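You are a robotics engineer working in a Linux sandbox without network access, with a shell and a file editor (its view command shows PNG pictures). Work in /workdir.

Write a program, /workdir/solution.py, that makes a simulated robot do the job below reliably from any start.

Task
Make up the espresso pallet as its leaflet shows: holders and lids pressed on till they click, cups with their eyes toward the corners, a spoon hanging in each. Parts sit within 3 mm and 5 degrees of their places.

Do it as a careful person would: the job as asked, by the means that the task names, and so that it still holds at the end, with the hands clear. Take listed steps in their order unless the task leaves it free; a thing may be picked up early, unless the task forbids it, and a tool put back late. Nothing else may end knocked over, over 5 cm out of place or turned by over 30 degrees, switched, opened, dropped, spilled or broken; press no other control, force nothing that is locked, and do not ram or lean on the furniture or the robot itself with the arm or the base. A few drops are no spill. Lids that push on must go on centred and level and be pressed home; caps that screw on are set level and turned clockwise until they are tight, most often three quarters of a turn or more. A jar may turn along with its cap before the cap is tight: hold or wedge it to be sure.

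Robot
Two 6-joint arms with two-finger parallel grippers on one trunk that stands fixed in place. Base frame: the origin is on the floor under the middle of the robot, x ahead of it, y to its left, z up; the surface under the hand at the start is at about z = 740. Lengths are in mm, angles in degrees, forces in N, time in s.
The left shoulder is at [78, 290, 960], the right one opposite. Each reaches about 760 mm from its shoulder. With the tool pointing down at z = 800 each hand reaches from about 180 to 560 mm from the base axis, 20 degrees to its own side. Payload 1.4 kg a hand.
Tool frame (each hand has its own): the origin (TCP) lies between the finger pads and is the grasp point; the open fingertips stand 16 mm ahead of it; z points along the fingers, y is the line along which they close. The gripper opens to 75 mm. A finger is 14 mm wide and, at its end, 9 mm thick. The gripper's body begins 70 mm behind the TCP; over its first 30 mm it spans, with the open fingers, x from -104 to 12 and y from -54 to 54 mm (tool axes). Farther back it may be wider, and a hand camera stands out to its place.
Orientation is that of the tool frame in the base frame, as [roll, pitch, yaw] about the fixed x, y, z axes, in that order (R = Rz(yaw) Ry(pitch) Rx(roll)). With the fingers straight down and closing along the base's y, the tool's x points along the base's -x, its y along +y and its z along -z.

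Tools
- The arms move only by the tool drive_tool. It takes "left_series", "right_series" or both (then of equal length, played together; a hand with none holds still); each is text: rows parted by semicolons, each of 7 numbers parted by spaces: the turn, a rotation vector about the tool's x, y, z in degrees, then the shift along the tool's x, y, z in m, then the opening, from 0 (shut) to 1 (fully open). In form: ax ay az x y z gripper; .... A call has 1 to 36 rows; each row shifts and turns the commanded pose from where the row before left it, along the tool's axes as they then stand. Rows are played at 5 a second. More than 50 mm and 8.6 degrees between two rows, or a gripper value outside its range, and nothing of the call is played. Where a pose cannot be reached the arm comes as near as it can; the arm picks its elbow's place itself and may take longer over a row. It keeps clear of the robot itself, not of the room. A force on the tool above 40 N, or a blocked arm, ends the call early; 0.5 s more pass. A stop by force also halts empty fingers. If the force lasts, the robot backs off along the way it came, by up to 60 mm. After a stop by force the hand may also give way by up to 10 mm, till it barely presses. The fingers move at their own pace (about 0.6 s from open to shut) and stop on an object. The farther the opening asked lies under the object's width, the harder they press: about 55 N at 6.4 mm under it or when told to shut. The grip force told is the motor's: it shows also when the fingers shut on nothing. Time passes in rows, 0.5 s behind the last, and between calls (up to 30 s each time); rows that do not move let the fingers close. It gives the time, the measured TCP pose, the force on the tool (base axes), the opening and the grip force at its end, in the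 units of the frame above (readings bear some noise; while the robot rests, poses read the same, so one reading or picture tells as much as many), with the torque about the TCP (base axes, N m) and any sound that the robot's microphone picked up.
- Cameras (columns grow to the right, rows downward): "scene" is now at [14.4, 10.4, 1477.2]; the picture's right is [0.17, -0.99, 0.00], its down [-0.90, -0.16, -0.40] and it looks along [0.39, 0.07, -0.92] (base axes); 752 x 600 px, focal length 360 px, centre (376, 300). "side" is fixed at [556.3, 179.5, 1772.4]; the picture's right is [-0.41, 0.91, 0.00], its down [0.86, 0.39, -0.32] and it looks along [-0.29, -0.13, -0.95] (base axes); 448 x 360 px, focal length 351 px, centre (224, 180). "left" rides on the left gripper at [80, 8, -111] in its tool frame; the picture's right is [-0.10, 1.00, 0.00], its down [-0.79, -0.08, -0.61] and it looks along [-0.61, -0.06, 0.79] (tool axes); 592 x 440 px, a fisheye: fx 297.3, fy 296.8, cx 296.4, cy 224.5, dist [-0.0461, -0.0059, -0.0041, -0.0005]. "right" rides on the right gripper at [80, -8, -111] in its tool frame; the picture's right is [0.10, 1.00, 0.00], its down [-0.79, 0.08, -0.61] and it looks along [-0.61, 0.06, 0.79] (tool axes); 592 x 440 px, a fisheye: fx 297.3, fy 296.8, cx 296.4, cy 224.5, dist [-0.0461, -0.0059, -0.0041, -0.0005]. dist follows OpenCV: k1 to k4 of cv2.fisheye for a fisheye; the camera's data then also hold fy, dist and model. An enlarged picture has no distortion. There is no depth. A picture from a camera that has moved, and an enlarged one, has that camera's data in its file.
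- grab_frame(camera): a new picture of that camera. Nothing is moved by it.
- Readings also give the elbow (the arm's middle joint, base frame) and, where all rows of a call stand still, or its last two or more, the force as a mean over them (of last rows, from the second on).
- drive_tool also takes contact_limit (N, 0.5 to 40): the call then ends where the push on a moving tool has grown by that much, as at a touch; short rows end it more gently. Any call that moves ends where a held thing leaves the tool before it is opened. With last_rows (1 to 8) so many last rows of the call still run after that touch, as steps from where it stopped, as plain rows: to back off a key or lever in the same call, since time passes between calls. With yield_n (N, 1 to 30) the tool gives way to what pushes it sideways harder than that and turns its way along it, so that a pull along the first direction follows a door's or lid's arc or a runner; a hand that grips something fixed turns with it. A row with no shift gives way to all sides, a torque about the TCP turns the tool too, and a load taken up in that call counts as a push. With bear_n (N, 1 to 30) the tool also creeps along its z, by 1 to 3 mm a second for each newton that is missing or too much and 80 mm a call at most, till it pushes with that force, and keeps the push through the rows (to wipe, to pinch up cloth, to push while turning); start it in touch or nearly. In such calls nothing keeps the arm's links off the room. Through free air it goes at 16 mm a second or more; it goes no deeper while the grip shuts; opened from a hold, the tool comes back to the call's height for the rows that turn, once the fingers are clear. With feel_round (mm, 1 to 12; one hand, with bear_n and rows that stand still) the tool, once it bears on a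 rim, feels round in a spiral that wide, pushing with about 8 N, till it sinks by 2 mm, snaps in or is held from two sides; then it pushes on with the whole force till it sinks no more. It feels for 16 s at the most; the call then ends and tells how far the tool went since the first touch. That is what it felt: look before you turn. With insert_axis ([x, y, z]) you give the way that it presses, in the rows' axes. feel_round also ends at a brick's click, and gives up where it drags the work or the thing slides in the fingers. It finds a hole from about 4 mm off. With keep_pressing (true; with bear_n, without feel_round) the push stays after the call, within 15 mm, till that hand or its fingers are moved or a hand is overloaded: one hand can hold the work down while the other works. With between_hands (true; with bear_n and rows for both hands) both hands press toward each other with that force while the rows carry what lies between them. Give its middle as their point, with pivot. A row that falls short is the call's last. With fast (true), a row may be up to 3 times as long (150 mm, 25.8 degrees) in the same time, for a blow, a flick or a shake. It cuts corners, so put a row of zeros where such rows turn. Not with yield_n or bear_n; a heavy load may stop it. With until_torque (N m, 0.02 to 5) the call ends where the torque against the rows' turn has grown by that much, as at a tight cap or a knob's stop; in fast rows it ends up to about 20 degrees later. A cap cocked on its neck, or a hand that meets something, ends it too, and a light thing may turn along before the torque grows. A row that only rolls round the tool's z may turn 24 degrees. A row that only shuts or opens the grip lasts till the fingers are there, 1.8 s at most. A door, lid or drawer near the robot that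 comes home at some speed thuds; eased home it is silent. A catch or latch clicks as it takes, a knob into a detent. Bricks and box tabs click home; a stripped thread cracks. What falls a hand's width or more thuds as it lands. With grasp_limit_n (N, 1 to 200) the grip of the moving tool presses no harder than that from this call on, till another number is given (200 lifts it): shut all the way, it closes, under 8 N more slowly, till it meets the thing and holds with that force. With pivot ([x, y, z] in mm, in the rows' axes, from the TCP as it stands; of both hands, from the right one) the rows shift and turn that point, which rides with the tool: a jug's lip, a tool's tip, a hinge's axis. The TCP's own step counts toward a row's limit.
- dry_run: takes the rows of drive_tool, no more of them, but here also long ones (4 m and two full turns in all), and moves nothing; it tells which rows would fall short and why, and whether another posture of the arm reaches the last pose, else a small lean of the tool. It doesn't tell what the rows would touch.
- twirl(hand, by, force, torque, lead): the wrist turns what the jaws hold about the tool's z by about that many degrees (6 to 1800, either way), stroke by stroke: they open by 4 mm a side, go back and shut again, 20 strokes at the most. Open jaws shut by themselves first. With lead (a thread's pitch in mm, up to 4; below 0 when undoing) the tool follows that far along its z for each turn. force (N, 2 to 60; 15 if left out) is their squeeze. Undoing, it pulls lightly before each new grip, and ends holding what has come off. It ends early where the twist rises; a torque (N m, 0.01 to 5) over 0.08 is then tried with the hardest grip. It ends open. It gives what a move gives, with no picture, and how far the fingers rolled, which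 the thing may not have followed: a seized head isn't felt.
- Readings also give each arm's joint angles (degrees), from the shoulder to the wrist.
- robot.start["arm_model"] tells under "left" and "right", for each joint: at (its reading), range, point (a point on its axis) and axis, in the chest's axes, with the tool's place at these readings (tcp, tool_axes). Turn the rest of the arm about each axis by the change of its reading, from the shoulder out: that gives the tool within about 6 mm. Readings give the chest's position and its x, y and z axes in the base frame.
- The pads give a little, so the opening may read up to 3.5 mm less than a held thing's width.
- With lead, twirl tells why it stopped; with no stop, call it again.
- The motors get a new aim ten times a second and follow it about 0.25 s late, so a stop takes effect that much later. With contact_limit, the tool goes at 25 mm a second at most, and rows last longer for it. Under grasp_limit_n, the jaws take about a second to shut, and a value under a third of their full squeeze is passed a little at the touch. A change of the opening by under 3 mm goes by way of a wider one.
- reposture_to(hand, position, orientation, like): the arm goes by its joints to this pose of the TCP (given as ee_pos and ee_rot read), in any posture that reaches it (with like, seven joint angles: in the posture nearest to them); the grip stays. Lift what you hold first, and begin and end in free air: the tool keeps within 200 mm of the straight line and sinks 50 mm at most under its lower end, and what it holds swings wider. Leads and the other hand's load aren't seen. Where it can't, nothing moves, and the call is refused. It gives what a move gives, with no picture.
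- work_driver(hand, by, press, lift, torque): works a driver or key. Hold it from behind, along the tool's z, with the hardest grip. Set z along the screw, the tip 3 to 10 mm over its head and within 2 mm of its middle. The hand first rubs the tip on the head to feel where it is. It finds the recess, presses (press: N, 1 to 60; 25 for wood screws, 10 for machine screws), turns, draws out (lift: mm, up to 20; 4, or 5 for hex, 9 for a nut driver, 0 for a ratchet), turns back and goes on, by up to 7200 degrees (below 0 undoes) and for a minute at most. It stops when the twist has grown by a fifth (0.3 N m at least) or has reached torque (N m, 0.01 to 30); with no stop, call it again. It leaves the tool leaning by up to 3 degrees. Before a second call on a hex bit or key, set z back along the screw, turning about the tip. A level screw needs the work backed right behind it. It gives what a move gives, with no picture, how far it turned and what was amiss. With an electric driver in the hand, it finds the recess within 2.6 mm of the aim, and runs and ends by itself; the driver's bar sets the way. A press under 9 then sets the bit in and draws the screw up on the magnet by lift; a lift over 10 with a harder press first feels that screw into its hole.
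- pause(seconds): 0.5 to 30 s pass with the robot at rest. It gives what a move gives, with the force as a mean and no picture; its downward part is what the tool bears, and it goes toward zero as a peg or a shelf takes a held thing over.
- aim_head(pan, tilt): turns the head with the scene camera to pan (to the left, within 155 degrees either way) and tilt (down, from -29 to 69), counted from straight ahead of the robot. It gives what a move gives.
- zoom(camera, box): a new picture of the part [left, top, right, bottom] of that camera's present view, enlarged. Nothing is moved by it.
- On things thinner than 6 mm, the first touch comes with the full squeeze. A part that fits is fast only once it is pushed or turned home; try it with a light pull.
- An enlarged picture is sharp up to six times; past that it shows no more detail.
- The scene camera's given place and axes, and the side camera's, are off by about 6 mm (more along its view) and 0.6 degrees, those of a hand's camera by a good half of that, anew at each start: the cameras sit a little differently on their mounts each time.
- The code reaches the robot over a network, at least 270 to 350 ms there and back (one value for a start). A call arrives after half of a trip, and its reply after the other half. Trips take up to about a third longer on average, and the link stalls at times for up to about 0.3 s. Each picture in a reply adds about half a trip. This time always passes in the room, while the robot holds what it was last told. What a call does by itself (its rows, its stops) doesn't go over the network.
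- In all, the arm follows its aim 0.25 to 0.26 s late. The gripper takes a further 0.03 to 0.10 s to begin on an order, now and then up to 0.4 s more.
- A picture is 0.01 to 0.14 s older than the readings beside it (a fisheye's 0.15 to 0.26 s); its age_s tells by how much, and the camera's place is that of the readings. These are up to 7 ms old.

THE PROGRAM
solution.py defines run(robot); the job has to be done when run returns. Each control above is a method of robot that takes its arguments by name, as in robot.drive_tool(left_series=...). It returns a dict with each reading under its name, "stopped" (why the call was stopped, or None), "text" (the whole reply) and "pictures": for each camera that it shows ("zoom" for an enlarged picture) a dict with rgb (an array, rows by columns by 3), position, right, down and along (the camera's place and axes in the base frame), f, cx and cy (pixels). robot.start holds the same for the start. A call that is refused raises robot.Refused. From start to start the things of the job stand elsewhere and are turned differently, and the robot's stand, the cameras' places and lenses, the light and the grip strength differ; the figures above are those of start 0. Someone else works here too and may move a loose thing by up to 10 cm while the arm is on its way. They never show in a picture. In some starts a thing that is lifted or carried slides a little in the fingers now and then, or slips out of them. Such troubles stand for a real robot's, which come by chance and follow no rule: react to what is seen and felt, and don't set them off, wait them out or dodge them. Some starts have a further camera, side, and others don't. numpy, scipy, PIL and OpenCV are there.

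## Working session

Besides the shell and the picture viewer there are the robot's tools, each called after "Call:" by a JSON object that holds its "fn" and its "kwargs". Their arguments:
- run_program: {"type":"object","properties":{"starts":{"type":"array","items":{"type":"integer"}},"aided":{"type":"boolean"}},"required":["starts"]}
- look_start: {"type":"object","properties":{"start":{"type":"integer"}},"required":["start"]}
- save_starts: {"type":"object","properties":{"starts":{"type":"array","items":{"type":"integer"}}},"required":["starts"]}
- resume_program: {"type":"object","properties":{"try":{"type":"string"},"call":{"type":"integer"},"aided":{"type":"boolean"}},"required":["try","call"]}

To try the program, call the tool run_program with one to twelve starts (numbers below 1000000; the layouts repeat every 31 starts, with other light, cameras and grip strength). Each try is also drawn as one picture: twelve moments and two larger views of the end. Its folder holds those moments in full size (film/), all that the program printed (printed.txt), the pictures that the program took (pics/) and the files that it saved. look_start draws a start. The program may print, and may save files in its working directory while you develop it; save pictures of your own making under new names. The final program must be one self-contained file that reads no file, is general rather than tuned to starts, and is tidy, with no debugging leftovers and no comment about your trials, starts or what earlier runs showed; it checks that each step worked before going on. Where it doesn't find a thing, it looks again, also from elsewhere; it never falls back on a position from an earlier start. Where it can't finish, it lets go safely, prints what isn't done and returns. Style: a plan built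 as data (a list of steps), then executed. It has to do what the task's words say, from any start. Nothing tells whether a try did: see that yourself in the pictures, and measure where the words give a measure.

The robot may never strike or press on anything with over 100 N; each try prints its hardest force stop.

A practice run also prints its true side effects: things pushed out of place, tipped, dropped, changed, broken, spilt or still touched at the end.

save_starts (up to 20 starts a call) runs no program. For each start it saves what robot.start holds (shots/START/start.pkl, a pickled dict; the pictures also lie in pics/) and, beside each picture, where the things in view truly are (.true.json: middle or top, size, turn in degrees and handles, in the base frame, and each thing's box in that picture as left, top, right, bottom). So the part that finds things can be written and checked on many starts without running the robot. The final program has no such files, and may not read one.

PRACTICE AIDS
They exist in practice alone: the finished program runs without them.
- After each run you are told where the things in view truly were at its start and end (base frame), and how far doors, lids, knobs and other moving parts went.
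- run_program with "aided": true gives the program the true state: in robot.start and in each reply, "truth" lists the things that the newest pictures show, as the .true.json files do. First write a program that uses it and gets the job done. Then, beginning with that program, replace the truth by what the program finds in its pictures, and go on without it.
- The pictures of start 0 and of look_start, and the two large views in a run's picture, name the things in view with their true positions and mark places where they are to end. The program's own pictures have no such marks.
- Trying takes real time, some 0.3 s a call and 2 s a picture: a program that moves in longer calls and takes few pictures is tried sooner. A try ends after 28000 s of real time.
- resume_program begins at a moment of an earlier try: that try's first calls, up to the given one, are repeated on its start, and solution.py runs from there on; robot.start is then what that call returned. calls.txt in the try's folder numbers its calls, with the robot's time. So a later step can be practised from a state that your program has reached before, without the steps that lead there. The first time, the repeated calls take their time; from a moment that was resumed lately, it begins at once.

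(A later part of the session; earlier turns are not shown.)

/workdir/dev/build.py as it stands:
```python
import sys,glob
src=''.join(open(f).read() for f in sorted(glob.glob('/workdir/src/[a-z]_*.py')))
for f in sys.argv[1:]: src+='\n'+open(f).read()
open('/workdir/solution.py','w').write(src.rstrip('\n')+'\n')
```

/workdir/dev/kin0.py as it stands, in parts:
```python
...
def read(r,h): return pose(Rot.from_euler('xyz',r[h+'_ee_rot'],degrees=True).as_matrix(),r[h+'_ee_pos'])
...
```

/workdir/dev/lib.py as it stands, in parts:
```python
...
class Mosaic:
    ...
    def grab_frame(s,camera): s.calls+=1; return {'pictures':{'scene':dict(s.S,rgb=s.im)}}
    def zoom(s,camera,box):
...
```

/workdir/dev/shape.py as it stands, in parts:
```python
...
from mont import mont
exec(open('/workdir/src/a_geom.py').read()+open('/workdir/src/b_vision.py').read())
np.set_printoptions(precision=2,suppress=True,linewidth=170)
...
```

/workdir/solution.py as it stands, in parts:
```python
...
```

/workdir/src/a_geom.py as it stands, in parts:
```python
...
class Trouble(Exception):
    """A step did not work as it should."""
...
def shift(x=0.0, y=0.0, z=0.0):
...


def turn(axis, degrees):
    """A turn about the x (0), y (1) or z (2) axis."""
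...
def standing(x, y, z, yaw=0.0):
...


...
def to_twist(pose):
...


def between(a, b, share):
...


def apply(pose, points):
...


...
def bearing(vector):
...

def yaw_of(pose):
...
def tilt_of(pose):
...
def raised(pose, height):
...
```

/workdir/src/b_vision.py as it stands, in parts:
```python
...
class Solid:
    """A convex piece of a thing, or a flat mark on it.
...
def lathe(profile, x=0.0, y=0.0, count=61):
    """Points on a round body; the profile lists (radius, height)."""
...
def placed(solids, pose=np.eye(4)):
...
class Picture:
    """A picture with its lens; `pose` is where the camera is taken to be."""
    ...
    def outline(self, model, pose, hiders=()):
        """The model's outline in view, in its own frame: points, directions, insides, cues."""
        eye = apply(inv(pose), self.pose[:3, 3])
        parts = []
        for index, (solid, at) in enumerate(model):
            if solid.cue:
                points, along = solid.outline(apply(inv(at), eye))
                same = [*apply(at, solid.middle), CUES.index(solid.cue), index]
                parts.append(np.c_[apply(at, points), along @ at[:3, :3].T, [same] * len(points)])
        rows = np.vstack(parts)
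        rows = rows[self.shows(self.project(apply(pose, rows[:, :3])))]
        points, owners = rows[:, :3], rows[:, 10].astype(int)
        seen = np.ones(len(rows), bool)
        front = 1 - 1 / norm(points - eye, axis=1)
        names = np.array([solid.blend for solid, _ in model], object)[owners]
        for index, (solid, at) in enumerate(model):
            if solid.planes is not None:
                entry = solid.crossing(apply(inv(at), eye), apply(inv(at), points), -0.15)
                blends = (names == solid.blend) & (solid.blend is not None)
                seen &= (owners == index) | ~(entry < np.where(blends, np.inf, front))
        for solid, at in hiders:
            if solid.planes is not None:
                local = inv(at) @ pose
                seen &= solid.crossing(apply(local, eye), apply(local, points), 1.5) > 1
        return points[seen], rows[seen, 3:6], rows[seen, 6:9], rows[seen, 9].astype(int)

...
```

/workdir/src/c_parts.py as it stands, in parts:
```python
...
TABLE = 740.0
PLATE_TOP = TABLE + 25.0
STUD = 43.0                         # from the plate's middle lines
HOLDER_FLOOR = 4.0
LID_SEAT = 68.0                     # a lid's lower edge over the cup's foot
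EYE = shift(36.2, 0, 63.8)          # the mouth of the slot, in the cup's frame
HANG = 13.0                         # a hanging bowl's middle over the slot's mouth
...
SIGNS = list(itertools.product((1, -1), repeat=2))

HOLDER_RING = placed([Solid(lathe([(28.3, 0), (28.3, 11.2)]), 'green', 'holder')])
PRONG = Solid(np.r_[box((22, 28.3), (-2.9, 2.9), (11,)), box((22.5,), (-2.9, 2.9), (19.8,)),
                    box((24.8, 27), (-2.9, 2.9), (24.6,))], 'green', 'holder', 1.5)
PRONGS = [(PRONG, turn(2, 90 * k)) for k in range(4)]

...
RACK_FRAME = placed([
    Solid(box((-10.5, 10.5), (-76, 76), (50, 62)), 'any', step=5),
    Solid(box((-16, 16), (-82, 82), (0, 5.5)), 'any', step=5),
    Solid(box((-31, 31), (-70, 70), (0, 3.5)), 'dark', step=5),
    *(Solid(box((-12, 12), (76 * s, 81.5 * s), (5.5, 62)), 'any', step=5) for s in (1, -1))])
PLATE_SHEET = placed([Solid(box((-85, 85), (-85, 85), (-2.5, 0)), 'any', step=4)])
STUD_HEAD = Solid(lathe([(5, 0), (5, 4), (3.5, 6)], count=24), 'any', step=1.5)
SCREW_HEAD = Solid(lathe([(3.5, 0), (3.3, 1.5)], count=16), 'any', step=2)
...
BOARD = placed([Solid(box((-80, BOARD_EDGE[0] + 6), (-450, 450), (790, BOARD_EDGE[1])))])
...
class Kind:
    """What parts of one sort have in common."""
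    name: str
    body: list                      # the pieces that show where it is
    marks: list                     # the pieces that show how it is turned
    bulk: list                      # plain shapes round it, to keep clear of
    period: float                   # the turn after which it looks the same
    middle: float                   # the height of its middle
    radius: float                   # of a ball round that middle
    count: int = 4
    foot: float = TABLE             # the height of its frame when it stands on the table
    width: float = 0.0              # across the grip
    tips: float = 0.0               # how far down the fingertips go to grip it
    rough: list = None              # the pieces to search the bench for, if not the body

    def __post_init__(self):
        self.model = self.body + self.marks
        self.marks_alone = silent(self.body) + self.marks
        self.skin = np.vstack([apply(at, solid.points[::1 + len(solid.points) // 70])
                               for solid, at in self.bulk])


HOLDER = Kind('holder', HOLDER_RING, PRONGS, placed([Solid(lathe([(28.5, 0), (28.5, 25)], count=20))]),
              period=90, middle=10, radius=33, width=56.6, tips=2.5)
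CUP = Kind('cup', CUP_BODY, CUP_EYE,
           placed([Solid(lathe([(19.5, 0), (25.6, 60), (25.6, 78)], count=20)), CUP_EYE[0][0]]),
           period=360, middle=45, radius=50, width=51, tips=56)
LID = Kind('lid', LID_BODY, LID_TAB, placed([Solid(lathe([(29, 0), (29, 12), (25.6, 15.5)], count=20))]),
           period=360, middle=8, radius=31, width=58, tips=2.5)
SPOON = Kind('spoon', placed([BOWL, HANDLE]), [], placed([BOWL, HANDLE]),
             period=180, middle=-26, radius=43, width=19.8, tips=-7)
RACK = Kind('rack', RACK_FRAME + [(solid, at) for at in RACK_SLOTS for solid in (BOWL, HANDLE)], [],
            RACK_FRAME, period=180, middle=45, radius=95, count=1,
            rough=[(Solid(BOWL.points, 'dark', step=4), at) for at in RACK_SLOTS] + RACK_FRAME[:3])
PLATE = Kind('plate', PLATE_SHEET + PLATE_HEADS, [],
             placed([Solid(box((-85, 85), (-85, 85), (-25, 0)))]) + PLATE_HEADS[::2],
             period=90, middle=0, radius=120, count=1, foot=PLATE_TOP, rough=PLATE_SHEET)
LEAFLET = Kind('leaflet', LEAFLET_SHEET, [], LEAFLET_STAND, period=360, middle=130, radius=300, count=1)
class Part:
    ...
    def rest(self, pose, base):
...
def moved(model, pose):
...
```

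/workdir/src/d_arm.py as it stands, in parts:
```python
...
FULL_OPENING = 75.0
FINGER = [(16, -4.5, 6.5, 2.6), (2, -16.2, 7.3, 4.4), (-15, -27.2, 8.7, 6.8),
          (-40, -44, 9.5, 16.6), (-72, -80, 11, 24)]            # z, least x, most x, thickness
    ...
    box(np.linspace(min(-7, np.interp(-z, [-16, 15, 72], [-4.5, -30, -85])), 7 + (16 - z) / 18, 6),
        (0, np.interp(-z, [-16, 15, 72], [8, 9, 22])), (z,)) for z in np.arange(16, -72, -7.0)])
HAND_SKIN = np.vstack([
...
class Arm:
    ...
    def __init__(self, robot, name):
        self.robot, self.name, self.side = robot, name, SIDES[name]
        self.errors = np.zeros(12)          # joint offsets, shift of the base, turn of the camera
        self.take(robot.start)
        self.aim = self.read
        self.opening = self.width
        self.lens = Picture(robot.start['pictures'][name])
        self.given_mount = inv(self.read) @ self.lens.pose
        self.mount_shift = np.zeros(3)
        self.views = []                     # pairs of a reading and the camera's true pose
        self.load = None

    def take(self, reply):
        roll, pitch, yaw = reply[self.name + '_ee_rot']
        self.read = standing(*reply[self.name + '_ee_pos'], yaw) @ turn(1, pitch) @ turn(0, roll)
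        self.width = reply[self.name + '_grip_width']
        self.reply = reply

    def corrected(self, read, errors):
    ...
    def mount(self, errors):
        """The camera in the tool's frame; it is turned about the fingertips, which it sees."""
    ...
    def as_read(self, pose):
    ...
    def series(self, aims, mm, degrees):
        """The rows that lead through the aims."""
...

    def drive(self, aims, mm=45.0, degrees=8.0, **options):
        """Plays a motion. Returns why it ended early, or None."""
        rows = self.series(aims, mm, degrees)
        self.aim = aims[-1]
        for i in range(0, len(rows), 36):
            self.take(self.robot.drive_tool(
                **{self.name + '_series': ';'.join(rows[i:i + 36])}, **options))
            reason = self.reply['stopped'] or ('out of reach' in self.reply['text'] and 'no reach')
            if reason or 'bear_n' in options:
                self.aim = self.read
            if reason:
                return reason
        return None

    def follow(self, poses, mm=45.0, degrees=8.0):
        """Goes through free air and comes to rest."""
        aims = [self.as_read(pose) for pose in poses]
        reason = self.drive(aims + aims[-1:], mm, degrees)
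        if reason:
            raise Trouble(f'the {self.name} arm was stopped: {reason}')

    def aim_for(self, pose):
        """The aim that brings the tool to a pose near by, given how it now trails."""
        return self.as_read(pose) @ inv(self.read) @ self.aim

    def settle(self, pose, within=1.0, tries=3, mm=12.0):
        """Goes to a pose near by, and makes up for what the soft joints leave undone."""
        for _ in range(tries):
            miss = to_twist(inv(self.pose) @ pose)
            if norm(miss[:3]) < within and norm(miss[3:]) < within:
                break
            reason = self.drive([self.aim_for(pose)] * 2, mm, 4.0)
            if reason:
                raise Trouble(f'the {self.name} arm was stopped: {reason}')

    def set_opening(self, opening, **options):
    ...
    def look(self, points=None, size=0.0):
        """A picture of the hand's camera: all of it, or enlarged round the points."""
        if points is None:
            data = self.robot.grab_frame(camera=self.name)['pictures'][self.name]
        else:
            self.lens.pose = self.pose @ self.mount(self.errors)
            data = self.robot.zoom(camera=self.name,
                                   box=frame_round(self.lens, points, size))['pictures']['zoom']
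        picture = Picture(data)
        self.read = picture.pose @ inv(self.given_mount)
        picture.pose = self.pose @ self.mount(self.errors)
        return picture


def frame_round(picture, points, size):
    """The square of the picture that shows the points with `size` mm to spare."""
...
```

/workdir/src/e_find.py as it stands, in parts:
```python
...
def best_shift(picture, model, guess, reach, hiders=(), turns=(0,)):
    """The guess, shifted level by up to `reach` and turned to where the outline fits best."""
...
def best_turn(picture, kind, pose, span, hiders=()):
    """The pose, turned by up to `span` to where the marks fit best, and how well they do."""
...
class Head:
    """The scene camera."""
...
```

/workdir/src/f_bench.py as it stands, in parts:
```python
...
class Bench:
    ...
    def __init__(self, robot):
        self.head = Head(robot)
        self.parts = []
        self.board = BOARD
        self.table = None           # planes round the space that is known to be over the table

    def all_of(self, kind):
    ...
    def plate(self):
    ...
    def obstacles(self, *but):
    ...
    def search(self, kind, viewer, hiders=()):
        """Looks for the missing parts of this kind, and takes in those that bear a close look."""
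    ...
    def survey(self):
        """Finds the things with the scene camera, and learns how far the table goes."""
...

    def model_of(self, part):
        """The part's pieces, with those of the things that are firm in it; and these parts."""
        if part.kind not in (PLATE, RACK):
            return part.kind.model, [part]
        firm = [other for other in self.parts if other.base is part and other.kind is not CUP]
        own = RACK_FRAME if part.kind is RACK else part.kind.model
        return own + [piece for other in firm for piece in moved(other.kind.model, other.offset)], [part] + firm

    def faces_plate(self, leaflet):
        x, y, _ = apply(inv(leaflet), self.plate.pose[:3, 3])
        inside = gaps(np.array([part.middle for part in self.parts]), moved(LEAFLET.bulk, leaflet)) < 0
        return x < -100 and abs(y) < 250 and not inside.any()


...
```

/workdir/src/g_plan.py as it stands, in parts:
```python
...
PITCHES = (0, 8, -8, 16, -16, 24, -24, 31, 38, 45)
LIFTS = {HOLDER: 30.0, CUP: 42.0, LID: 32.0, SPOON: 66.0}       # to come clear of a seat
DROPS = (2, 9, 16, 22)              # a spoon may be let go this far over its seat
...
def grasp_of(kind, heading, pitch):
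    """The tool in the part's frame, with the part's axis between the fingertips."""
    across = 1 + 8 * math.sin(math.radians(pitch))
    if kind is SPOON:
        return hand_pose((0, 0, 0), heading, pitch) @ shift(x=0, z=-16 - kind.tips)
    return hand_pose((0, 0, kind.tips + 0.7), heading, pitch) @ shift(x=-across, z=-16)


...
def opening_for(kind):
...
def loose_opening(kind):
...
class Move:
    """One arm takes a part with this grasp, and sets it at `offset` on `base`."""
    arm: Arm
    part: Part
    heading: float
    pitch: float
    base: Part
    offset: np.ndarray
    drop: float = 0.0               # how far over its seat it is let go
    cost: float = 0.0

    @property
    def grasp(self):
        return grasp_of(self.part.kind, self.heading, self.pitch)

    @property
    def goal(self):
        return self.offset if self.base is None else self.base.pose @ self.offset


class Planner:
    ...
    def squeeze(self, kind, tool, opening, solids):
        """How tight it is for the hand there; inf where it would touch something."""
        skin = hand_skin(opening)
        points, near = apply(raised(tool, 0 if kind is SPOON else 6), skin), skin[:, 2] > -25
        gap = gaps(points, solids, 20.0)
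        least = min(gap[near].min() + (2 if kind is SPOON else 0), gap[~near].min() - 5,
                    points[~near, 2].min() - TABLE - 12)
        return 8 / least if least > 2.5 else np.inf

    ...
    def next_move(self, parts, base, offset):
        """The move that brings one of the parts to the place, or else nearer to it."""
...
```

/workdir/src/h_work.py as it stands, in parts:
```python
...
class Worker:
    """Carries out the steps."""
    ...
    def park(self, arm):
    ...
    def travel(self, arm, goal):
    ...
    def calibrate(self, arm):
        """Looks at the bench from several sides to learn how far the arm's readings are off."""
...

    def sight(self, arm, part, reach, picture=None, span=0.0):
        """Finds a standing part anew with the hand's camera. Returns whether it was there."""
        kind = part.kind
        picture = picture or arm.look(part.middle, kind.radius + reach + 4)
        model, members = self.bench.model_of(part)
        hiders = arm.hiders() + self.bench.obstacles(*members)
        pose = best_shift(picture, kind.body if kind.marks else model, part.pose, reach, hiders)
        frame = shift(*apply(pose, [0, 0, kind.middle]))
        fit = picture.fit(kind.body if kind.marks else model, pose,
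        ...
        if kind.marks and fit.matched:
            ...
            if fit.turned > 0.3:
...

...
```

```bash
cd /workdir; python3 - <<'EOF'
import re
def sub(f,a,b,n=1):
    s=open(f).read(); assert s.count(a)>=1,(f,a); open(f,'w').write(s.replace(a,b))
c='src/c_parts.py'
sub(c,"PLATE_TOP = TABLE + 25.0","PLATE_TOP = TABLE + 27.0")
sub(c,"HOLDER_FLOOR = 4.0","HOLDER_FLOOR = 4.5")
s=open(c).read()
a=s.index('HOLDER_RING ='); b=s.index('PRONGS = ')
s=s[:a]+'''HOLDER_RING = placed([Solid(lathe([(28.5, 0), (28.5, 11.4)]), 'green', 'holder')])
HOLDER_LINES = placed([Solid(lathe([(22.95, 11.7)]), 'any', flat=True),
                       Solid(lathe([(5.5, HOLDER_FLOOR)]), 'any', step=1, flat=True)])
PRONG = Solid(np.r_[box((23, 28.5), (-2.9, 2.9), (11.3,)), box((22.6,), (-2.9, 2.9), (20,)),
                    box((25, 27.2), (-2.9, 2.9), (24.9,))], 'green', 'holder', 1.5)
'''+s[b:]
s=s.replace("STUD_HEAD = Solid(lathe([(5, 0), (5, 4), (3.5, 6)], count=24)","STUD_HEAD = Solid(lathe([(4.5, 0), (4.5, 2.6), (3.1, 4)], count=24)")
s=s.replace("box((-85, 85), (-85, 85), (-25, 0))","box((-85, 85), (-85, 85), (-27, 0))")
s=s.replace('''    rough: list = None              # the pieces to search the bench for, if not the body
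''','''    rough: list = None              # the pieces to search the bench for, if not the body
    lines: list = ()                # more of its edges, for the last touch to a fit
''')
s=s.replace("self.model = self.body + self.marks\n","self.model = self.body + self.marks\n        self.whole = self.model + list(self.lines)\n")
s=s.replace("radius=33, width=56.6, tips=2.5)","radius=33, width=57, tips=3.5, lines=HOLDER_LINES)")
s=s.replace("width=58, tips=2.5)","width=58, tips=3)")
s=s.replace('''    @property
    def middle(self):
''','''    @property
    def root(self):
        return self.base.root if isinstance(self.base, Part) else self

    @property
    def middle(self):
''')
open(c,'w').write(s)

v='src/b_vision.py'
sub(v,'''                blends = (names == solid.blend) & (solid.blend is not None)
''','''                blends = (names == solid.blend) & (solid.blend is not None)
''')
d='src/d_arm.py'
sub(d,"FINGER = [(16,","TIP = 20.0                          # how far the fingers reach beyond the TCP\nFINGER = [(16,")
sub(d,"for z in np.arange(16, -72, -7.0)])","for z in np.arange(TIP, -72, -7.0)])")
sub(d,'''        self.load = None

    def take(self, reply):''','''        self.load = None
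        self.heard = []

    def take(self, reply):''')
sub(d,'''        self.reply = reply
''','''        self.push = reply[self.name + '_ft_force'][2]
''')
s=open(d).read()
a=s.index('    def drive(self'); b=s.index('    def aim_for(')
s=s[:a]+'''    def drive(self, aims, mm=45.0, degrees=8.0, **options):
        """Plays a motion. Returns why it ended early, or None."""
        rows, start = self.series(aims, mm, degrees), self.aim
        self.aim = aims[-1]
        for i in range(0, len(rows), 36):
            reply = self.robot.drive_tool(**{self.name + '_series': ';'.join(rows[i:i + 36])}, **options)
            self.take(reply)
            self.heard += re.findall(r'heard: (.*)', reply['text'])
            reason = reply['stopped'] or ('out of reach' in reply['text'] and 'out of reach')
            if reason and "row's line" in reason:
                line = (self.aim - start)[:3, 3]
                self.aim = between(start, self.aim, (self.read - start)[:3, 3] @ line / (line @ line))
            elif reason:
                self.aim = self.read
            if reason:
                return reason
        return None

    def go(self, aims, mm=45.0, degrees=8.0):
        """Goes through free air and comes to rest."""
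        reason = self.drive(aims + aims[-1:], mm, degrees)
        if reason:
            raise Trouble(f'the {self.name} arm was stopped: {reason}')

    def follow(self, poses):
        self.go([self.as_read(pose) for pose in poses])
        if norm(to_twist(inv(self.aim) @ self.read)) > 8:
            self.aim = self.read
        self.settle(poses[-1], 5, tries=1)

    def lift(self, height):
        self.go([self.aim_for(raised(self.pose, height))], 10)

'''+s[b:]
s=s.replace('''            reason = self.drive([self.aim_for(pose)] * 2, mm, 4.0)
            if reason:
                raise Trouble(f'the {self.name} arm was stopped: {reason}')
''','''            self.go([self.aim_for(pose)], mm, 4.0)
''')
s=s.replace('''        if points is None:
            data = self.robot.grab_frame(camera=self.name)['pictures'][self.name]
        else:
            self.lens.pose = self.pose @ self.mount(self.errors)
            data = self.robot.zoom(camera=self.name,
                                   box=frame_round(self.lens, points, size))['pictures']['zoom']
''','''        self.lens.pose = self.pose @ self.mount(self.errors)
        frame = None if points is None else frame_round(self.lens, points, size)
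        if frame and frame[2] - frame[0] < 400:
            data = self.robot.zoom(camera=self.name, box=frame)['pictures']['zoom']
        else:
            data = self.robot.grab_frame(camera=self.name)['pictures'][self.name]
''')
open(d,'w').write(s)

g='src/g_plan.py'
sub(g,"shift(x=0, z=-16 - kind.tips)","shift(z=-TIP - kind.tips)")
sub(g,"shift(x=-across, z=-16)","shift(x=-across, z=-TIP)")
sub(g,"points, near = apply(raised(tool, 0 if kind is SPOON else 6), skin)","points, near = apply(raised(tool, 0 if kind is SPOON else 5), skin)")
sub(g,"LIFTS = {HOLDER: 30.0, CUP: 42.0, LID: 32.0, SPOON: 66.0} ","LIFTS = {HOLDER: 30.0, CUP: 42.0, LID: 32.0, SPOON: 82.0} ")

b='src/f_bench.py'
s=open(b).read()
a=s.index('    def model_of('); e=s.index('    def faces_plate')
s=s[:a]+'''    def group_of(self, part):
        """The part and all that it carries."""
        return [part] + [member for other in self.parts if other.base is part
                         for member in self.group_of(other)]

    def model_of(self, part, pieces):
        """The `pieces` (a function of the kind) of the part and of all that it carries."""
        return [piece for member in self.group_of(part) for piece in
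                moved(RACK_FRAME if member.kind is RACK else pieces(member.kind),
                      inv(part.pose) @ member.pose)]

'''+s[e:]
s=s.replace('''        self.head = Head(robot)
''','''        self.head = Head(robot)
''')
open(b,'w').write(s)
EOF
grep -n "blend" src/*.py | head
```

```text
src/b_vision.py:7:    Pieces of one `blend` run into each other unseen. `step` spaces the outline's samples.
src/b_vision.py:10:    def __init__(self, points, cue=None, blend=None, step=2.0, flat=False):
src/b_vision.py:12:        self.cue, self.blend, self.step = cue, blend, step
src/b_vision.py:174:        names = np.array([solid.blend for solid, _ in model], object)[owners]
src/b_vision.py:178:                blends = (names == solid.blend) & (solid.blend is not None)
src/b_vision.py:179:                seen &= (owners == index) | ~(entry < np.where(blends, np.inf, front))
```

```bash
cd /workdir; python3 - <<'EOF'
def sub(f,a,b,n=1):
    s=open(f).read(); assert s.count(a)>=1,(f,a); open(f,'w').write(s.replace(a,b))
v='src/b_vision.py'
sub(v,'''        for index, (solid, at) in enumerate(model):
            if solid.planes is not None:
                entry''','''        flat = np.array([solid.planes is None for solid, _ in model])[owners]
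        for index, (solid, at) in enumerate(model):
            if solid.planes is not None:
                entry''')
sub(v,"seen &= (owners == index) | ~(entry <","seen &= (owners == index) | (blends & flat) | ~(entry <")
c='src/c_parts.py'
sub(c,"11.7)]), 'any', flat=True)","11.7)]), 'any', 'holder', flat=True)")
sub(c,"HOLDER_FLOOR)]), 'any', step=1, flat=True)","HOLDER_FLOOR)]), 'any', 'holder', 1, flat=True)")
s=open('src/h_work.py').read()
a=s.index('    def sight(self')
s=s[:a]+'''    def sight(self, arm, part, reach, picture=None, span=9.0, tilt=0.5):
        """Finds a standing part anew with the hand's camera. Returns whether it was there."""
        kind, bench = part.kind, self.bench
        picture = picture or arm.look(part.middle, kind.radius + reach + 4)
        hiders = arm.hiders() + bench.obstacles(*bench.group_of(part))
        body = bench.model_of(part, lambda k: k.body)
        pose = best_shift(picture, body, part.pose, reach, hiders)
        frame = shift(*apply(pose, [0, 0, kind.middle]))
        fit = picture.fit(body, pose, (4, 4, 3, tilt, tilt, 0.01 if kind.marks else 2), hiders, 4, frame)
        if fit.score < 0.4 or fit.matched < 20:
            return False
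        pose, carried = fit.pose, bench.obstacles(part)
        if kind.marks:
            pose, fit.turned = best_turn(picture, kind, pose, span, arm.hiders() + carried)
        sure = fit.turned > 0.25 or not kind.marks
        part.pose = picture.fit(bench.model_of(part, lambda k: k.whole), pose if sure else fit.pose,
                                (2, 2, 2, tilt, tilt, 2 if sure else 0.01), hiders, 1.5, frame).pose
        return True

    def sight_all(self, arm, part, reach, focus=None):
        """Finds a part anew, and before it the thing that it stands on."""
        root = part.root
        if root is not part or focus is not None:
            focus = part.middle if focus is None else focus
            if not self.sight(arm, root, reach, arm.look(focus, 80)):
                return False
            reach = 4
        return root is part and focus is not None or self.sight(arm, part, reach)

    def sight_load(self, arm):
        """Finds how the part lies in the fingers."""
        part, kind = arm.load, arm.load.kind
        picture, hiders = arm.look(part.middle, kind.radius + 10), arm.hiders()
        frame = arm.pose @ shift(z=10)
        frame[:3, :3] = turn(2, bearing(frame[:3, 1]) - 90)[:3, :3]
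        spin = 0.01 if kind.marks else 3
        fit = picture.fit(kind.body, part.pose, (3, 1.5, 3, 1, 3, spin), hiders, 4, frame)
        if fit.score < 0.4:
            raise Trouble(f'the {kind.name} is not in the fingers as it should be')
        pose = fit.pose
        if kind.marks:
            pose, fit.turned = best_turn(picture, kind, pose, 15, hiders)
        sure = fit.turned > 0.25 or not kind.marks
        part.pose = picture.fit(kind.whole, pose if sure else fit.pose,
                                (2, 1, 2, 0.7, 2, 2 if sure else 0.01), hiders, 1.5, frame).pose

    # ------------------------------------------------------------ picking up

    def pick(self, move):
        arm, part, kind = move.arm, move.part, move.part.kind
        arm.opening = opening_for(kind)
        self.travel(arm, raised(part.pose @ move.grasp, HOVER))
        for reach, height, within in ((14, 12, 1.5), (4, 0, 0.8)):
            if not self.sight_all(arm, part, reach):
                raise Trouble(f'the {kind.name} is not where it was')
            tool = part.pose @ move.grasp
            arm.settle(raised(tool, arm.pose[2, 3] - tool[2, 3]), 2)
            arm.settle(raised(tool, height), within)
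        part.rest(part.pose, arm)
        part.offset = shift(y=-part.offset[1, 3]) @ part.offset
        arm.load = part
        arm.set_opening(0)
        if not -4.5 < arm.width - kind.width < 2:
            raise Trouble(f'the fingers missed the {kind.name}')
        arm.lift(LIFTS[kind])
        self.sight_load(arm)

    # ------------------------------------------------------------ setting down

    def line_up(self, move, height, within):
        """Brings the held part over its place by sight."""
        arm, part = move.arm, move.part
        if move.base and not self.sight_all(arm, move.base, 12, move.goal[:3, 3]):
            raise Trouble(f'the {move.base.kind.name} is not where it was')
        self.sight_load(arm)
        tool = move.goal @ inv(part.offset)
        arm.settle(raised(tool, arm.pose[2, 3] - tool[2, 3]), 2)
        arm.settle(raised(tool, height), within)

    def lower(self, move, depth):
        """Lowers the part till it touches. Returns how far it then is over its place."""
        arm, part = move.arm, move.part
        arm.heard = []
        arm.drive([raised(arm.aim, move.goal[2, 3] - depth - part.pose[2, 3])], 3, contact_limit=7)
        return part.pose[2, 3] - move.goal[2, 3]

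    def press(self, arm, force):
        """Presses down till the part snaps, and eases off again. Returns whether it did."""
        depth = 0
        while 'snap' not in ' '.join(arm.heard) and arm.push < force and depth < 14:
            arm.drive([raised(arm.aim, -2)])
            depth += 2
        if depth > 2:
            arm.drive([raised(arm.aim, 0.8 * (depth - 2))], 2)
        return 'snap' in ' '.join(arm.heard)

    def let_go(self, move):
        arm, part = move.arm, move.part
        arm.set_opening(loose_opening(part.kind))
        part.rest(move.goal, move.base)
        arm.load = None
        arm.lift(HOVER)

    def set_down(self, move):
        arm, part, kind = move.arm, move.part, move.part.kind
        self.travel(arm, raised(move.goal, LIFTS[kind]) @ inv(part.offset))
        low = {HOLDER: 9, CUP: 24, LID: 15, SPOON: 61}[kind]
        self.line_up(move, low + 2, 1.2)
        self.line_up(move, low, 0.7)
        self.lower(move, -move.drop if kind is SPOON else 5)
        if move.base and kind in (HOLDER, LID):
            self.press(arm, 28)
        self.let_go(move)
        self.sight_all(arm, part, 6)
'''
open('src/h_work.py','w').write(s)
EOF
cat > dev/hooks.py <<'EOF'
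# ---- development hooks
import pickle,time,os,traceback
np.set_printoptions(precision=1,suppress=True,linewidth=250)
LOGF=open('log.txt','w'); CALL=[0]; LAST={}; TRUTH=[[]]
def log(*a): print(f"[{CALL[0]}]",*[re.sub(r'\[ +','[',re.sub(r' +',' ',str(x))) for x in a],file=LOGF,flush=True)
class Spy:
    def __init__(s,r): s.r=r; s.start=r.start; s.Refused=r.Refused
    def __getattr__(s,n):
        f=getattr(s.r,n)
        def g(**k):
            r=f(**k); CALL[0]+=1
            if 't' in r: LAST.update(r)
            if 'truth' in r and r.get('pictures'): TRUTH[0]=r['truth']
            odd=[l[:110] for l in r['text'].split('\n') if not re.match(r'(t|left_\w+( \w+)?|right_\w+( \w+)?|chest \w+|head pan, tilt):|\w+ joints allow|stopped in',l)]
            opts={a:b for a,b in k.items() if 'series' not in a}
            h='left' if 'left_series' in k else 'right'
            if n=='drive_tool' and (odd or opts or r['stopped'] or abs(r[h+'_ft_force'][2])>6):
                log('  drive',opts or '','F',r[h+'_ft_force'],'z',r[h+'_ee_pos'][2],'w',r[h+'_grip_width'],(r['stopped'] or '')[:100],odd or '')
            if n=='dry_run': log('  dry',r['text'][:90])
            return r
        return g
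FITS=[]
_fit=Picture.fit
def _f(s,model,guess,*a,**k):
    f=_fit(s,model,guess,*a,**k); FITS.append(f); return f
Picture.fit=_f
def rel(a,b):
    t=to_twist(b@inv(a)); t[:3]=b[:3,3]-a[:3,3]; return t
def wrap_method(cls,name,fmt):
    f=getattr(cls,name)
    def g(s,*a,**k):
        n=len(FITS); pre=fmt(s,a,k,None,True); r='EXC'
        try: r=f(s,*a,**k)
        finally:
            t=fmt(s,a,k,r,pre)
            if t: log(name,t,' '.join(f'{x.score:.2f}/{x.matched}'+(f'/t{x.turned:.2f}' if x.turned else '') for x in FITS[n:][-3:]))
        return r
    setattr(cls,name,g)
SEEN=[]
def _snap(s,arm,name,pre,post):
    SEEN.append((CALL[0],arm.name,name,arm.pose,arm.width,arm.mount(arm.errors),pre,post.copy(),[(p.kind.name,p.pose.copy()) for p in s.bench.parts],TRUTH[0]))
def _sight(s,a,k,r,pre):
    if pre is True: return a[1].pose.copy()
    _snap(s,a[0],a[1].kind.name,pre,a[1].pose)
    return f'{a[1].kind.name} {r} {a[1].pose[:3,3]} y{yaw_of(a[1].pose):.1f} t{tilt_of(a[1].pose):.1f} d{rel(pre,a[1].pose)[[0,1,2,5]]}'
wrap_method(Worker,'sight',_sight)
def _load(s,a,k,r,pre):
    L=a[0].load
    if pre is True: return L.pose.copy(),L.offset.copy()
    _snap(s,a[0],'load '+L.kind.name,pre[0],L.pose)
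    return f'{L.kind.name} {r or ""} w{a[0].width} t{tilt_of(L.pose):.1f} d{rel(pre[1],L.offset)}'
wrap_method(Worker,'sight_load',_load)
wrap_method(Worker,'calibrate',lambda s,a,k,r,pre: 0 if pre is True else f'{len(a[0].views)} e {a[0].errors} m {a[0].mount_shift}')
wrap_method(Arm,'settle',lambda s,a,k,r,pre: CALL[0] if pre is True else norm(rel(a[0],s.pose)[:3])>(a[1] if len(a)>1 else 1) and f'n{CALL[0]-pre} miss {rel(a[0],s.pose)}')
wrap_method(Worker,'lower',lambda s,a,k,r,pre: 0 if pre is True else f'{rel(a[0].goal,a[0].part.pose)}')
wrap_method(Planner,'next_move',lambda s,a,k,r,pre: 0 if pre is True else (r and r!='EXC' and f'==== {r.arm.name} {r.part.kind.name} {r.part.pose[:2,3]} h{r.heading} p{r.pitch} -> {r.goal[:3,3]} base {r.base and r.base.kind.name} drop {r.drop} cost {r.cost:.1f} t{LAST.get("t")}'))
def dump():
    pickle.dump(SEEN,open('seen.pkl','wb'))
def show_truth(name,near=None):
    log('truth',[(t['name'].split()[-1],t['centre'],t['yaw'],t['tilt']) for t in TRUTH[0] if name in t['name'] and (near is None or norm(np.array(t['centre'][:2])-near[:2])<60)])
KINDS={k.name:k for k in (HOLDER,CUP,LID,SPOON,RACK,PLATE,LEAFLET)}
class _P(pickle.Pickler):
    def persistent_id(s,o):
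        if isinstance(o,Kind): return ('kind',o.name)
        if isinstance(o,Spy): return ('robot',0)
        if isinstance(o,type) and globals().get(o.__name__) is o: return ('class',o.__name__)
def save(W):
    with open(f'ck{CALL[0]}.pkl','wb') as f:
        for x in [a.lens for a in W.arms]+[W.bench.head.lens]: x.image=x.image[:2,:2]; x.grains={}; x.blanked=False
        _P(f).dump(W)
    log('checkpoint')
def load(path,robot):
    class U(pickle.Unpickler):
        def persistent_load(s,p): return KINDS[p[1]] if p[0]=='kind' else robot if p[0]=='robot' else globals()[p[1]]
    CALL[0]=int(re.findall(r'ck(\d+)',path)[0])
    return U(open(path,'rb')).load()
EOF
cat > dev/e6.py <<'EOF'
def corner(i,j): return standing(i*STUD,j*STUD,0,bearing([i,j]))
def run(robot):
    try: main(Spy(robot))
    except Exception: log(traceback.format_exc()[-600:])
    dump()
def main(robot):
    if CK: W=load(CK,robot); B=W.bench
    else:
        W=Worker(robot); B=W.bench
        for a in W.arms: W.park(a)
        B.survey(); log(len(B.parts))
        for a in W.arms: W.calibrate(a)
        B.board=moved(BOARD,shift(*np.mean([a.errors[6:9] for a in W.arms],0)))
        W.got={}
    C=sorted([corner(i,j) for i,j in SIGNS],key=lambda c:(B.plate.pose@c)[0,3])
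    def place(key,kind,base,offset):
        while key not in W.got:
            save(W)
            m=W.planner.next_move([p for p in B.all_of(kind) if not p.done],base,offset)
            if not m: log('NO MOVE'); return
            try: W.pick(m)
            except Trouble as t:
                log(t)
                if m.arm.load: raise
                for a in W.arms: W.park(a)
                B.parts.remove(m.part); B.search(kind,B.head); continue
            W.set_down(m); log('result',rel(m.goal,m.part.pose)); show_truth(kind.name,m.goal[:3,3])
            if m.base is base: m.part.done=True; W.got[key]=m.part
    for k,c in enumerate(C): place(('h',k),HOLDER,B.plate,c@turn(2,45))
    for k,c in enumerate(C): place(('c',k),CUP,B.plate,c@shift(z=HOLDER_FLOOR))
    for k,c in enumerate(C): place(('l',k),LID,W.got['c',k],shift(z=LID_SEAT))
    for k in (3,2,1,0): place(('s',k),SPOON,W.got['c',k],EYE@shift(z=HANG))
    for a in W.arms: W.park(a)
    B.head.look(B.plate.middle+[0,0,50],130); show_truth('')
CK=None
EOF
python3 dev/build.py dev/hooks.py dev/e6.py; cat > /tmp/t.py <<'EOF'
import runpy,os,sys,pickle
os.chdir('/tmp'); g=runpy.run_path('/workdir/solution.py')
class F:
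    start=pickle.load(open('/workdir/shots/3/start.pkl','rb')); Refused=Exception
r=g['Spy'](F); W=g['Worker'](r); g['save'](W); W2=g['load']('/tmp/ck0.pkl',r); print(W2.arms[0].pose,os.path.getsize('/tmp/ck0.pkl'))
EOF
python3 /tmp/t.py
```

```text
[[ -1.    0.    0.  343.8]
 [  0.    1.   -0.  283.3]
 [ -0.   -0.   -1.  998.2]
 [  0.    0.    0.    1. ]] 4070
```

Call:
{"fn": "run_program", "kwargs": {"starts": [3,9], "aided": true}}

```text
start 3: the program ran to its end; ended at 945 s after 524 calls; force stops 0; side effects: none; picture: runs/013_start3/film.png
truly, at the start (base frame, mm): pallet plate middle [315.0, 110.0, 756.0], turned -90.0 degrees; espresso cup middle [263.0, 245.0, 779.0], turned 165.0 degrees; mocha spoon middle [533.0, -30.0, 789.0], turned 176.0 degrees; espresso cup middle [304.0, 362.0, 779.0], turned -9.0 degrees; mocha spoon middle [530.0, -68.0, 789.0], turned 176.0 degrees; espresso cup middle [408.0, 294.0, 779.0], turned 168.0 degrees; mocha spoon middle [527.0, -106.0, 789.0], turned 176.0 degrees; espresso cup middle [398.0, 381.0, 779.0], turned -91.0 degrees; mocha spoon middle [524.0, -144.0, 789.0], turned 176.0 degrees; cup holder middle [243.0, -69.0, 752.0], turned -173.0 degrees; espresso lid middle [525.0, 354.0, 748.0], turned -102.0 degrees; cup holder middle [401.0, -42.0, 752.0], turned -113.0 degrees; espresso lid middle [526.0, 263.0, 748.0], turned -147.0 degrees; cup holder middle [443.0, -238.0, 752.0], turned 17.0 degrees; espresso lid middle [518.0, 173.0, 748.0], turned -81.0 degrees; cup holder middle [305.0, -176.0, 752.0], turned -8.0 degrees
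truly, at the end (base frame, mm): pallet plate middle [315.0, 110.0, 756.0], turned -90.0 degrees; espresso cup middle [363.0, 158.0, 811.0], turned 47.0 degrees; mocha spoon middle [533.0, -30.0, 789.0], turned 176.0 degrees; espresso cup middle [364.0, 63.0, 811.0], turned -38.0 degrees; mocha spoon middle [530.0, -68.0, 789.0], turned 176.0 degrees; espresso cup middle [267.0, 157.0, 811.0], turned 136.0 degrees; mocha spoon middle [386.0, 46.0, 823.0], turned 142.0 degrees; espresso cup middle [267.0, 62.0, 811.0], turned -135.0 degrees; mocha spoon middle [377.0, 156.0, 855.0], turned -159.0 degrees; cup holder middle [357.0, 153.0, 780.0], turned 90.0 degrees; espresso lid middle [273.0, 67.0, 847.0], turned -134.0 degrees; cup holder middle [271.0, 152.0, 780.0], turned -180.0 degrees; espresso lid middle [273.0, 152.0, 847.0], turned 136.0 degrees; cup holder middle [272.0, 66.0, 780.0], turned 91.0 degrees; espresso lid middle [358.0, 68.0, 847.0], turned -42.0 degrees; cup holder middle [358.0, 67.0, 780.0], turned -89.0 degrees

start 9: the program ran to its end; ended at 578 s after 292 calls; force stops 0; side effects: esp lid2 is still touched; picture: runs/013_start9/film.png
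truly, at the start (base frame, mm): pallet plate middle [295.0, 103.0, 756.0], turned -95.0 degrees; espresso cup middle [260.0, 273.0, 779.0], turned -178.0 degrees; mocha spoon middle [482.0, -42.0, 789.0], turned 179.0 degrees; espresso cup middle [293.0, 356.0, 779.0], turned 34.0 degrees; mocha spoon middle [481.0, -80.0, 789.0], turned 179.0 degrees; espresso cup middle [365.0, 252.0, 779.0], turned 173.0 degrees; mocha spoon middle [481.0, -118.0, 789.0], turned 179.0 degrees; espresso cup middle [427.0, 364.0, 779.0], turned -52.0 degrees; mocha spoon middle [480.0, -156.0, 789.0], turned 179.0 degrees; cup holder middle [540.0, -232.0, 752.0], turned -180.0 degrees; espresso lid middle [565.0, 362.0, 748.0], turned 152.0 degrees; cup holder middle [272.0, -142.0, 752.0], turned 42.0 degrees; espresso lid middle [485.0, 261.0, 748.0], turned 50.0 degrees; cup holder middle [280.0, -46.0, 752.0], turned 143.0 degrees; espresso lid middle [541.0, 160.0, 748.0], turned -133.0 degrees; cup holder middle [376.0, -191.0, 752.0], turned 83.0 degrees
truly, at the end (base frame, mm): pallet plate middle [296.0, 102.0, 756.0], turned -95.0 degrees; espresso cup middle [253.0, 155.0, 811.0], turned 130.0 degrees; mocha spoon middle [482.0, -42.0, 789.0], turned 179.0 degrees; espresso cup middle [350.0, 145.0, 811.0], turned 40.0 degrees; mocha spoon middle [481.0, -80.0, 789.0], turned 179.0 degrees; espresso cup middle [244.0, 59.0, 811.0], turned -141.0 degrees; mocha spoon middle [481.0, -118.0, 789.0], turned 179.0 degrees; espresso cup middle [342.0, 49.0, 811.0], turned -45.0 degrees; mocha spoon middle [480.0, -156.0, 789.0], turned 179.0 degrees; cup holder middle [343.0, 141.0, 780.0], turned -95.0 degrees; espresso lid middle [565.0, 362.0, 748.0], turned 152.0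 degrees; cup holder middle [335.0, 55.0, 780.0], turned 85.0 degrees; espresso lid middle [250.0, 65.0, 865.0], turned -141.0 degrees; cup holder middle [257.0, 149.0, 780.0], turned 85.0 degrees; espresso lid middle [541.0, 160.0, 748.0], turned -133.0 degrees; cup holder middle [249.0, 63.0, 780.0], turned 85.0 degrees
```

```bash
cd /workdir; grep -v checkpoint runs/013_start3/log.txt | cut -c1-200 | awk 'NR<=26'; echo ...; grep -v checkpoint runs/013_start3/log.txt | grep -A200 '==== left cup' | grep -E "====|result|truth|lower|drive|sight cup|sight_load cup" | cut -c1-170 | head -48
```

```text
[23] 19
[35] calibrate 6 e [0.5 -0.8 0.1 1.1 2. 8.8 16.2 1.3 -1.6 0.7 0. -0.1] m [0.9 -1.5 2.1] 0.82/132 0.82/566 0.83/570
[48] calibrate 6 e [-0.7 1. -1. -0.2 1.1 -0.8 5.3 -0.3 4.2 -0.3 -0.1 0. ] m [1.2 4.2 -0.6] 0.96/154 0.84/1096 0.84/1094
[48] next_move ==== left holder [417.2 -46.1] h75 p0 -> [286.9 149.4 767. ] base plate drop 0 cost 2.8 t142.2 
[52] sight holder True [415.8 -46. 742.1] y-22.1 t0.3 d[-1.4 0.2 2.1 0.3] 0.89/80/t0.52 0.96/203
[54] sight holder True [415.9 -46.1 742.4] y-22.2 t0.5 d[0.1 -0.1 0.3 -0. ] 0.88/78/t0.49 0.91/192
[60] sight_load holder w54.3 t0.6 d[0.2 -0.1 0.4 0.1 -0.1 0.1] 0.92/66/t0.43 0.92/170
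[62] sight plate True [331. 106.4 767.6] y0.4 t0.1 d[1. -0.1 0.6 0.3] 0.82/106 0.82/107
[63] sight_load holder w54.3 t0.4 d[-0. -0. 0.1 0.1 0. 0. ] 0.93/67/t0.37 0.90/167
[65] sight plate True [330.6 106.2 767.4] y0.3 t0.1 d[-0.4 -0.3 -0.2 -0.1] 0.84/118 0.84/118
[66] sight_load holder w54.3 t0.0 d[0. 0. -0. 0. 0. 0.] 0.93/67/t0.39 0.90/166
[70]  drive {'contact_limit': 7} F [-3.3, 0.9, -1.4] z 788.0 w 54.3 stopped in row 5 (left hand): the force on the tool changed by as much as was asked; the commanded p ['heard: snap']
[70] lower [-0.4 -0.5 -1.3 0.2 0.1 -0.1] 
[73] sight plate True [330.7 106.6 766.6] y0.2 t0.8 d[0. 0.4 -0.8 -0.2] 0.76/179 0.89/316
[74] sight holder True [287.6 149.3 765.2] y-89.8 t0.5 d[0.1 -0.1 -0.6 0. ] 0.82/46/t0.52 0.95/168
[74] result [0.1 -0.1 -0.6 0.2 0.2 0. ]
[74] truth [('holder', [272.0, 154.0, 780.0], -180.0, 0)]
[74] next_move ==== right holder [459.6 -244. ] h345 p8 -> [287.8 63.4 766.7] base plate drop 0 cost 2.6 t194.5 
[77] sight holder True [456.6 -247.7 735. ] y17.1 t0.4 d[-3. -3.7 -5. 0.4] 0.87/77/t0.47 0.91/191
[81] sight holder True [456.1 -247.3 735.3] y17.0 t0.7 d[-0.5 0.4 0.3 -0.2] 0.84/74/t0.48 0.87/181
[86] sight_load holder w53.9 t1.0 d[0.4 0.6 -0.9 0.3 0.2 0.2] 0.93/66/t0.35 0.85/154
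[88] sight plate True [328.4 113. 770.3] y0.2 t0.2 d[-2.3 6.4 3.7 0. ] 0.75/109 0.84/155
[89] sight_load holder w53.9 t0.9 d[0. -0. -0.1 0.1 -0.1 0.3] 0.82/58/t0.28 0.85/159
[93] sight plate True [327.7 113. 770.8] y0.2 t0.2 d[-0.6 0. 0.5 0. ] 0.79/117 0.74/182
[94] sight_load holder w53.9 t0.1 d[0. -0. -0. 0.1 -0. 0.2] 0.92/65/t0.35 0.90/168
[97]  drive {'contact_limit': 7} F [1.8, 4.8, 1.7] z 791.0 w 53.9 stopped in row 5 (right hand): the force on the tool changed by as much as was asked; the commanded  ['heard: snap']
...
[161] next_move ==== left cup [430.7 289.9] h180 p8 -> [287.2 151.2 770.9] base plate drop 0 cost 2.3 t352.0 
[164] sight cup True [429.6 291.5 743.8] y168.2 t0.6 d[-1.1 1.6 3.8 1.4] 0.84/157/t0.56 0.87/215
[166] sight cup True [429.9 292.2 743.4] y168.2 t0.6 d[0.3 0.7 -0.4 0.1] 0.84/157/t0.73 0.89/224
[172] sight_load cup w49.2 t0.8 d[-0.6 -0. -1.5 0.3 -0.5 0.4] 0.68/109/t0.72 0.74/167
[175] sight_load cup w49.2 t0.9 d[0.1 0.1 0. -0.1 0.1 0.1] 0.74/118/t0.77 0.76/172
[180] sight_load cup w49.2 t1.3 d[0. -0. 0. -0. 0. 0.] 0.72/116/t0.77 0.75/168
[184]  drive {'contact_limit': 7} F [-2.3, 0.8, 0.8] z 849.1 w 49.2 stopped in row 9 (left hand): the force on the tool changed by as much as was asked; the commanded p 
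[184] lower [-1.6 1.9 4.3 0.2 0.2 -0.2] 
[188] sight cup True [286.4 148.6 776.3] y135.3 t0.4 d[-0.6 1.4 3.1 -0.2] 0.91/144/t0.75 0.87/206
[188] result [-0.6 1.4 3.1 0.2 -0.3 -0.2]
[188] truth [('cup', [267.0, 158.0, 811.0], 135.0, 0), ('holder', [271.0, 152.0, 780.0], -180.0, 0)]
[188] next_move ==== left cup [412.1 387.6] h150 p8 -> [287.8 61.3 774.1] base plate drop 0 cost 2.3 t400.5 
[190] sight cup True [409.7 389.9 743.4] y-90.8 t1.1 d[-2.3 2.2 3.4 -0.9] 0.76/143/t0.67 0.90/221
[193] sight cup True [409.6 390.4 743. ] y-90.6 t1.3 d[-0.1 0.6 -0.4 0.1] 0.89/165/t0.76 0.92/226
[198] sight_load cup w49.4 t1.3 d[1.1 -0.2 0. 0.3 0. 0.2] 0.78/125/t0.73 0.84/184
[201] sight_load cup w49.4 t0.3 d[0.3 0.1 -1.7 0.1 -0.2 0.4] 0.71/115/t0.69 0.73/162
[207] sight_load cup w49.4 t0.4 d[0.2 -0. 0.1 -0. 0.1 0. ] 0.70/113/t0.69 0.73/161
[211]  drive {'contact_limit': 7} F [-2.2, 1.1, 1.7] z 850.5 w 49.4 stopped in row 10 (left hand): the force on the tool changed by as much as was asked; the commanded  
[211] lower [-1.1 0.3 2.8 0.2 0.5 0.4] 
[215] sight cup True [286.2 62.5 777.1] y-134.0 t0.6 d[-1.4 0.1 2.8 0.4] 0.83/130/t0.75 0.87/195
[215] result [-1.4 0.1 2.8 0.1 0. 0.4]
[215] truth [('cup', [267.0, 61.0, 811.0], -135.0, 0), ('holder', [272.0, 66.0, 780.0], 91.0, 0)]
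[215] next_move ==== left cup [283.9 239.6] h225 p0 -> [372.6 149.4 774.7] base plate drop 0 cost 2.6 t443.5 
[217] sight cup True [283.5 241.2 742.3] y164.9 t0.5 d[-0.4 1.6 2.3 0.7] 0.87/159/t0.67 0.90/222
[220] sight cup True [283.5 241.4 741.8] y164.9 t0.5 d[-0.1 0.2 -0.5 0.1] 0.90/163/t0.72 0.91/225
[225] sight_load cup w49.9 t0.7 d[0.3 0.1 0.5 0. -0.1 0.5] 0.90/146/t0.69 0.88/197
[228] sight_load cup w49.9 t0.3 d[0.3 0. -0.2 -0. 0.1 -0.2] 0.78/126/t0.63 0.85/191
[232] sight_load cup w49.9 t1.2 d[-0. 0.2 -0.4 -0.3 -0.4 0.4] 0.73/117/t0.62 0.80/179
[236]  drive {'contact_limit': 7} F [-0.2, 0.8, 0.8] z 848.6 w 49.9 stopped in row 10 (left hand): the force on the tool changed by as much as was asked; the commanded  
[236] lower [-1.1 1.6 3.2 0.3 -0.2 0.1] 
[240] sight cup True [371.3 148.8 777.5] y46.2 t0.1 d[0.1 1.1 3.8 0.7] 0.84/132/t0.69 0.87/197
[240] result [0.1 1.1 3.8 -0.1 -0.2 0.7]
[240] truth [('cup', [363.0, 158.0, 811.0], 46.0, 0), ('holder', [357.0, 153.0, 780.0], 90.0, 0)]
[240] next_move ==== left cup [309.7 360.3] h15 p8 -> [371.9 61.7 773.4] base plate drop 0 cost 5.4 t486.2 
[242] sight cup True [308.4 363.7 742.6] y-8.8 t0.7 d[-1.3 3.3 2.6 -2. ] 0.89/165/t0.48 0.85/185
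[245] sight cup True [308.1 364.2 742.2] y-3.3 t0.8 d[-0.2 0.5 -0.4 5.5] 0.93/173/t0.56 0.91/181
[251] sight_load cup w49.6 t1.0 d[0. 0.2 -1.6 2.2 -0.6 14.8] 0.80/128/t0.36 0.75/130
[254] sight_load cup w49.6 t0.3 d[0.3 0.1 -0.3 0.1 0. -0. ] 0.81/132/t0.42 0.77/133
[258] sight_load cup w49.6 t0.7 d[0.1 -0.1 -0.1 0. -0. -0.1] 0.77/126/t0.37 0.76/131
[262]  drive {'contact_limit': 7} F [6.1, -4.2, 1.0] z 851.1 w 49.6 stopped in row 9 (left hand): the force on the tool changed by as much as was asked; the commanded p 
[262] lower [-3. -0.2 6.4 -0.1 0.5 0. ] 
[266] sight cup True [371.9 64.1 777.8] y-38.3 t0.7 d[-2.6 0.7 4.2 6. ] 0.89/142/t0.38 0.83/161
[266] result [-2.6 0.7 4.2 0.3 -0.6 6. ]
[266] truth [('cup', [365.0, 63.0, 811.0], -36.0, 0), ('holder', [358.0, 67.0, 780.0], -89.0, 0)]
[266] next_move ==== left lid [545. 261.5] h135 p8 -> [286.8 150.5 843.7] base cup drop 0 cost 2.8 t528.9 
[280] sight cup True [287.7 147.2 773.4] y136.8 t0.8 d[0.8 1. 1.7 1.5] 0.68/55/t0.43 0.70/105
[286] sight cup True [288.3 147.5 772.8] y137.0 t1.2 d[0.2 -0.1 0.4 -0.3] 0.60/29/t0.50 0.68/80
[291]  drive {'contact_limit': 7} F [1.2, -1.3, 1.6] z 865.7 w 57.8 stopped in row 6 (left hand): the force on the tool changed by as much as was asked; the commanded p 
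```

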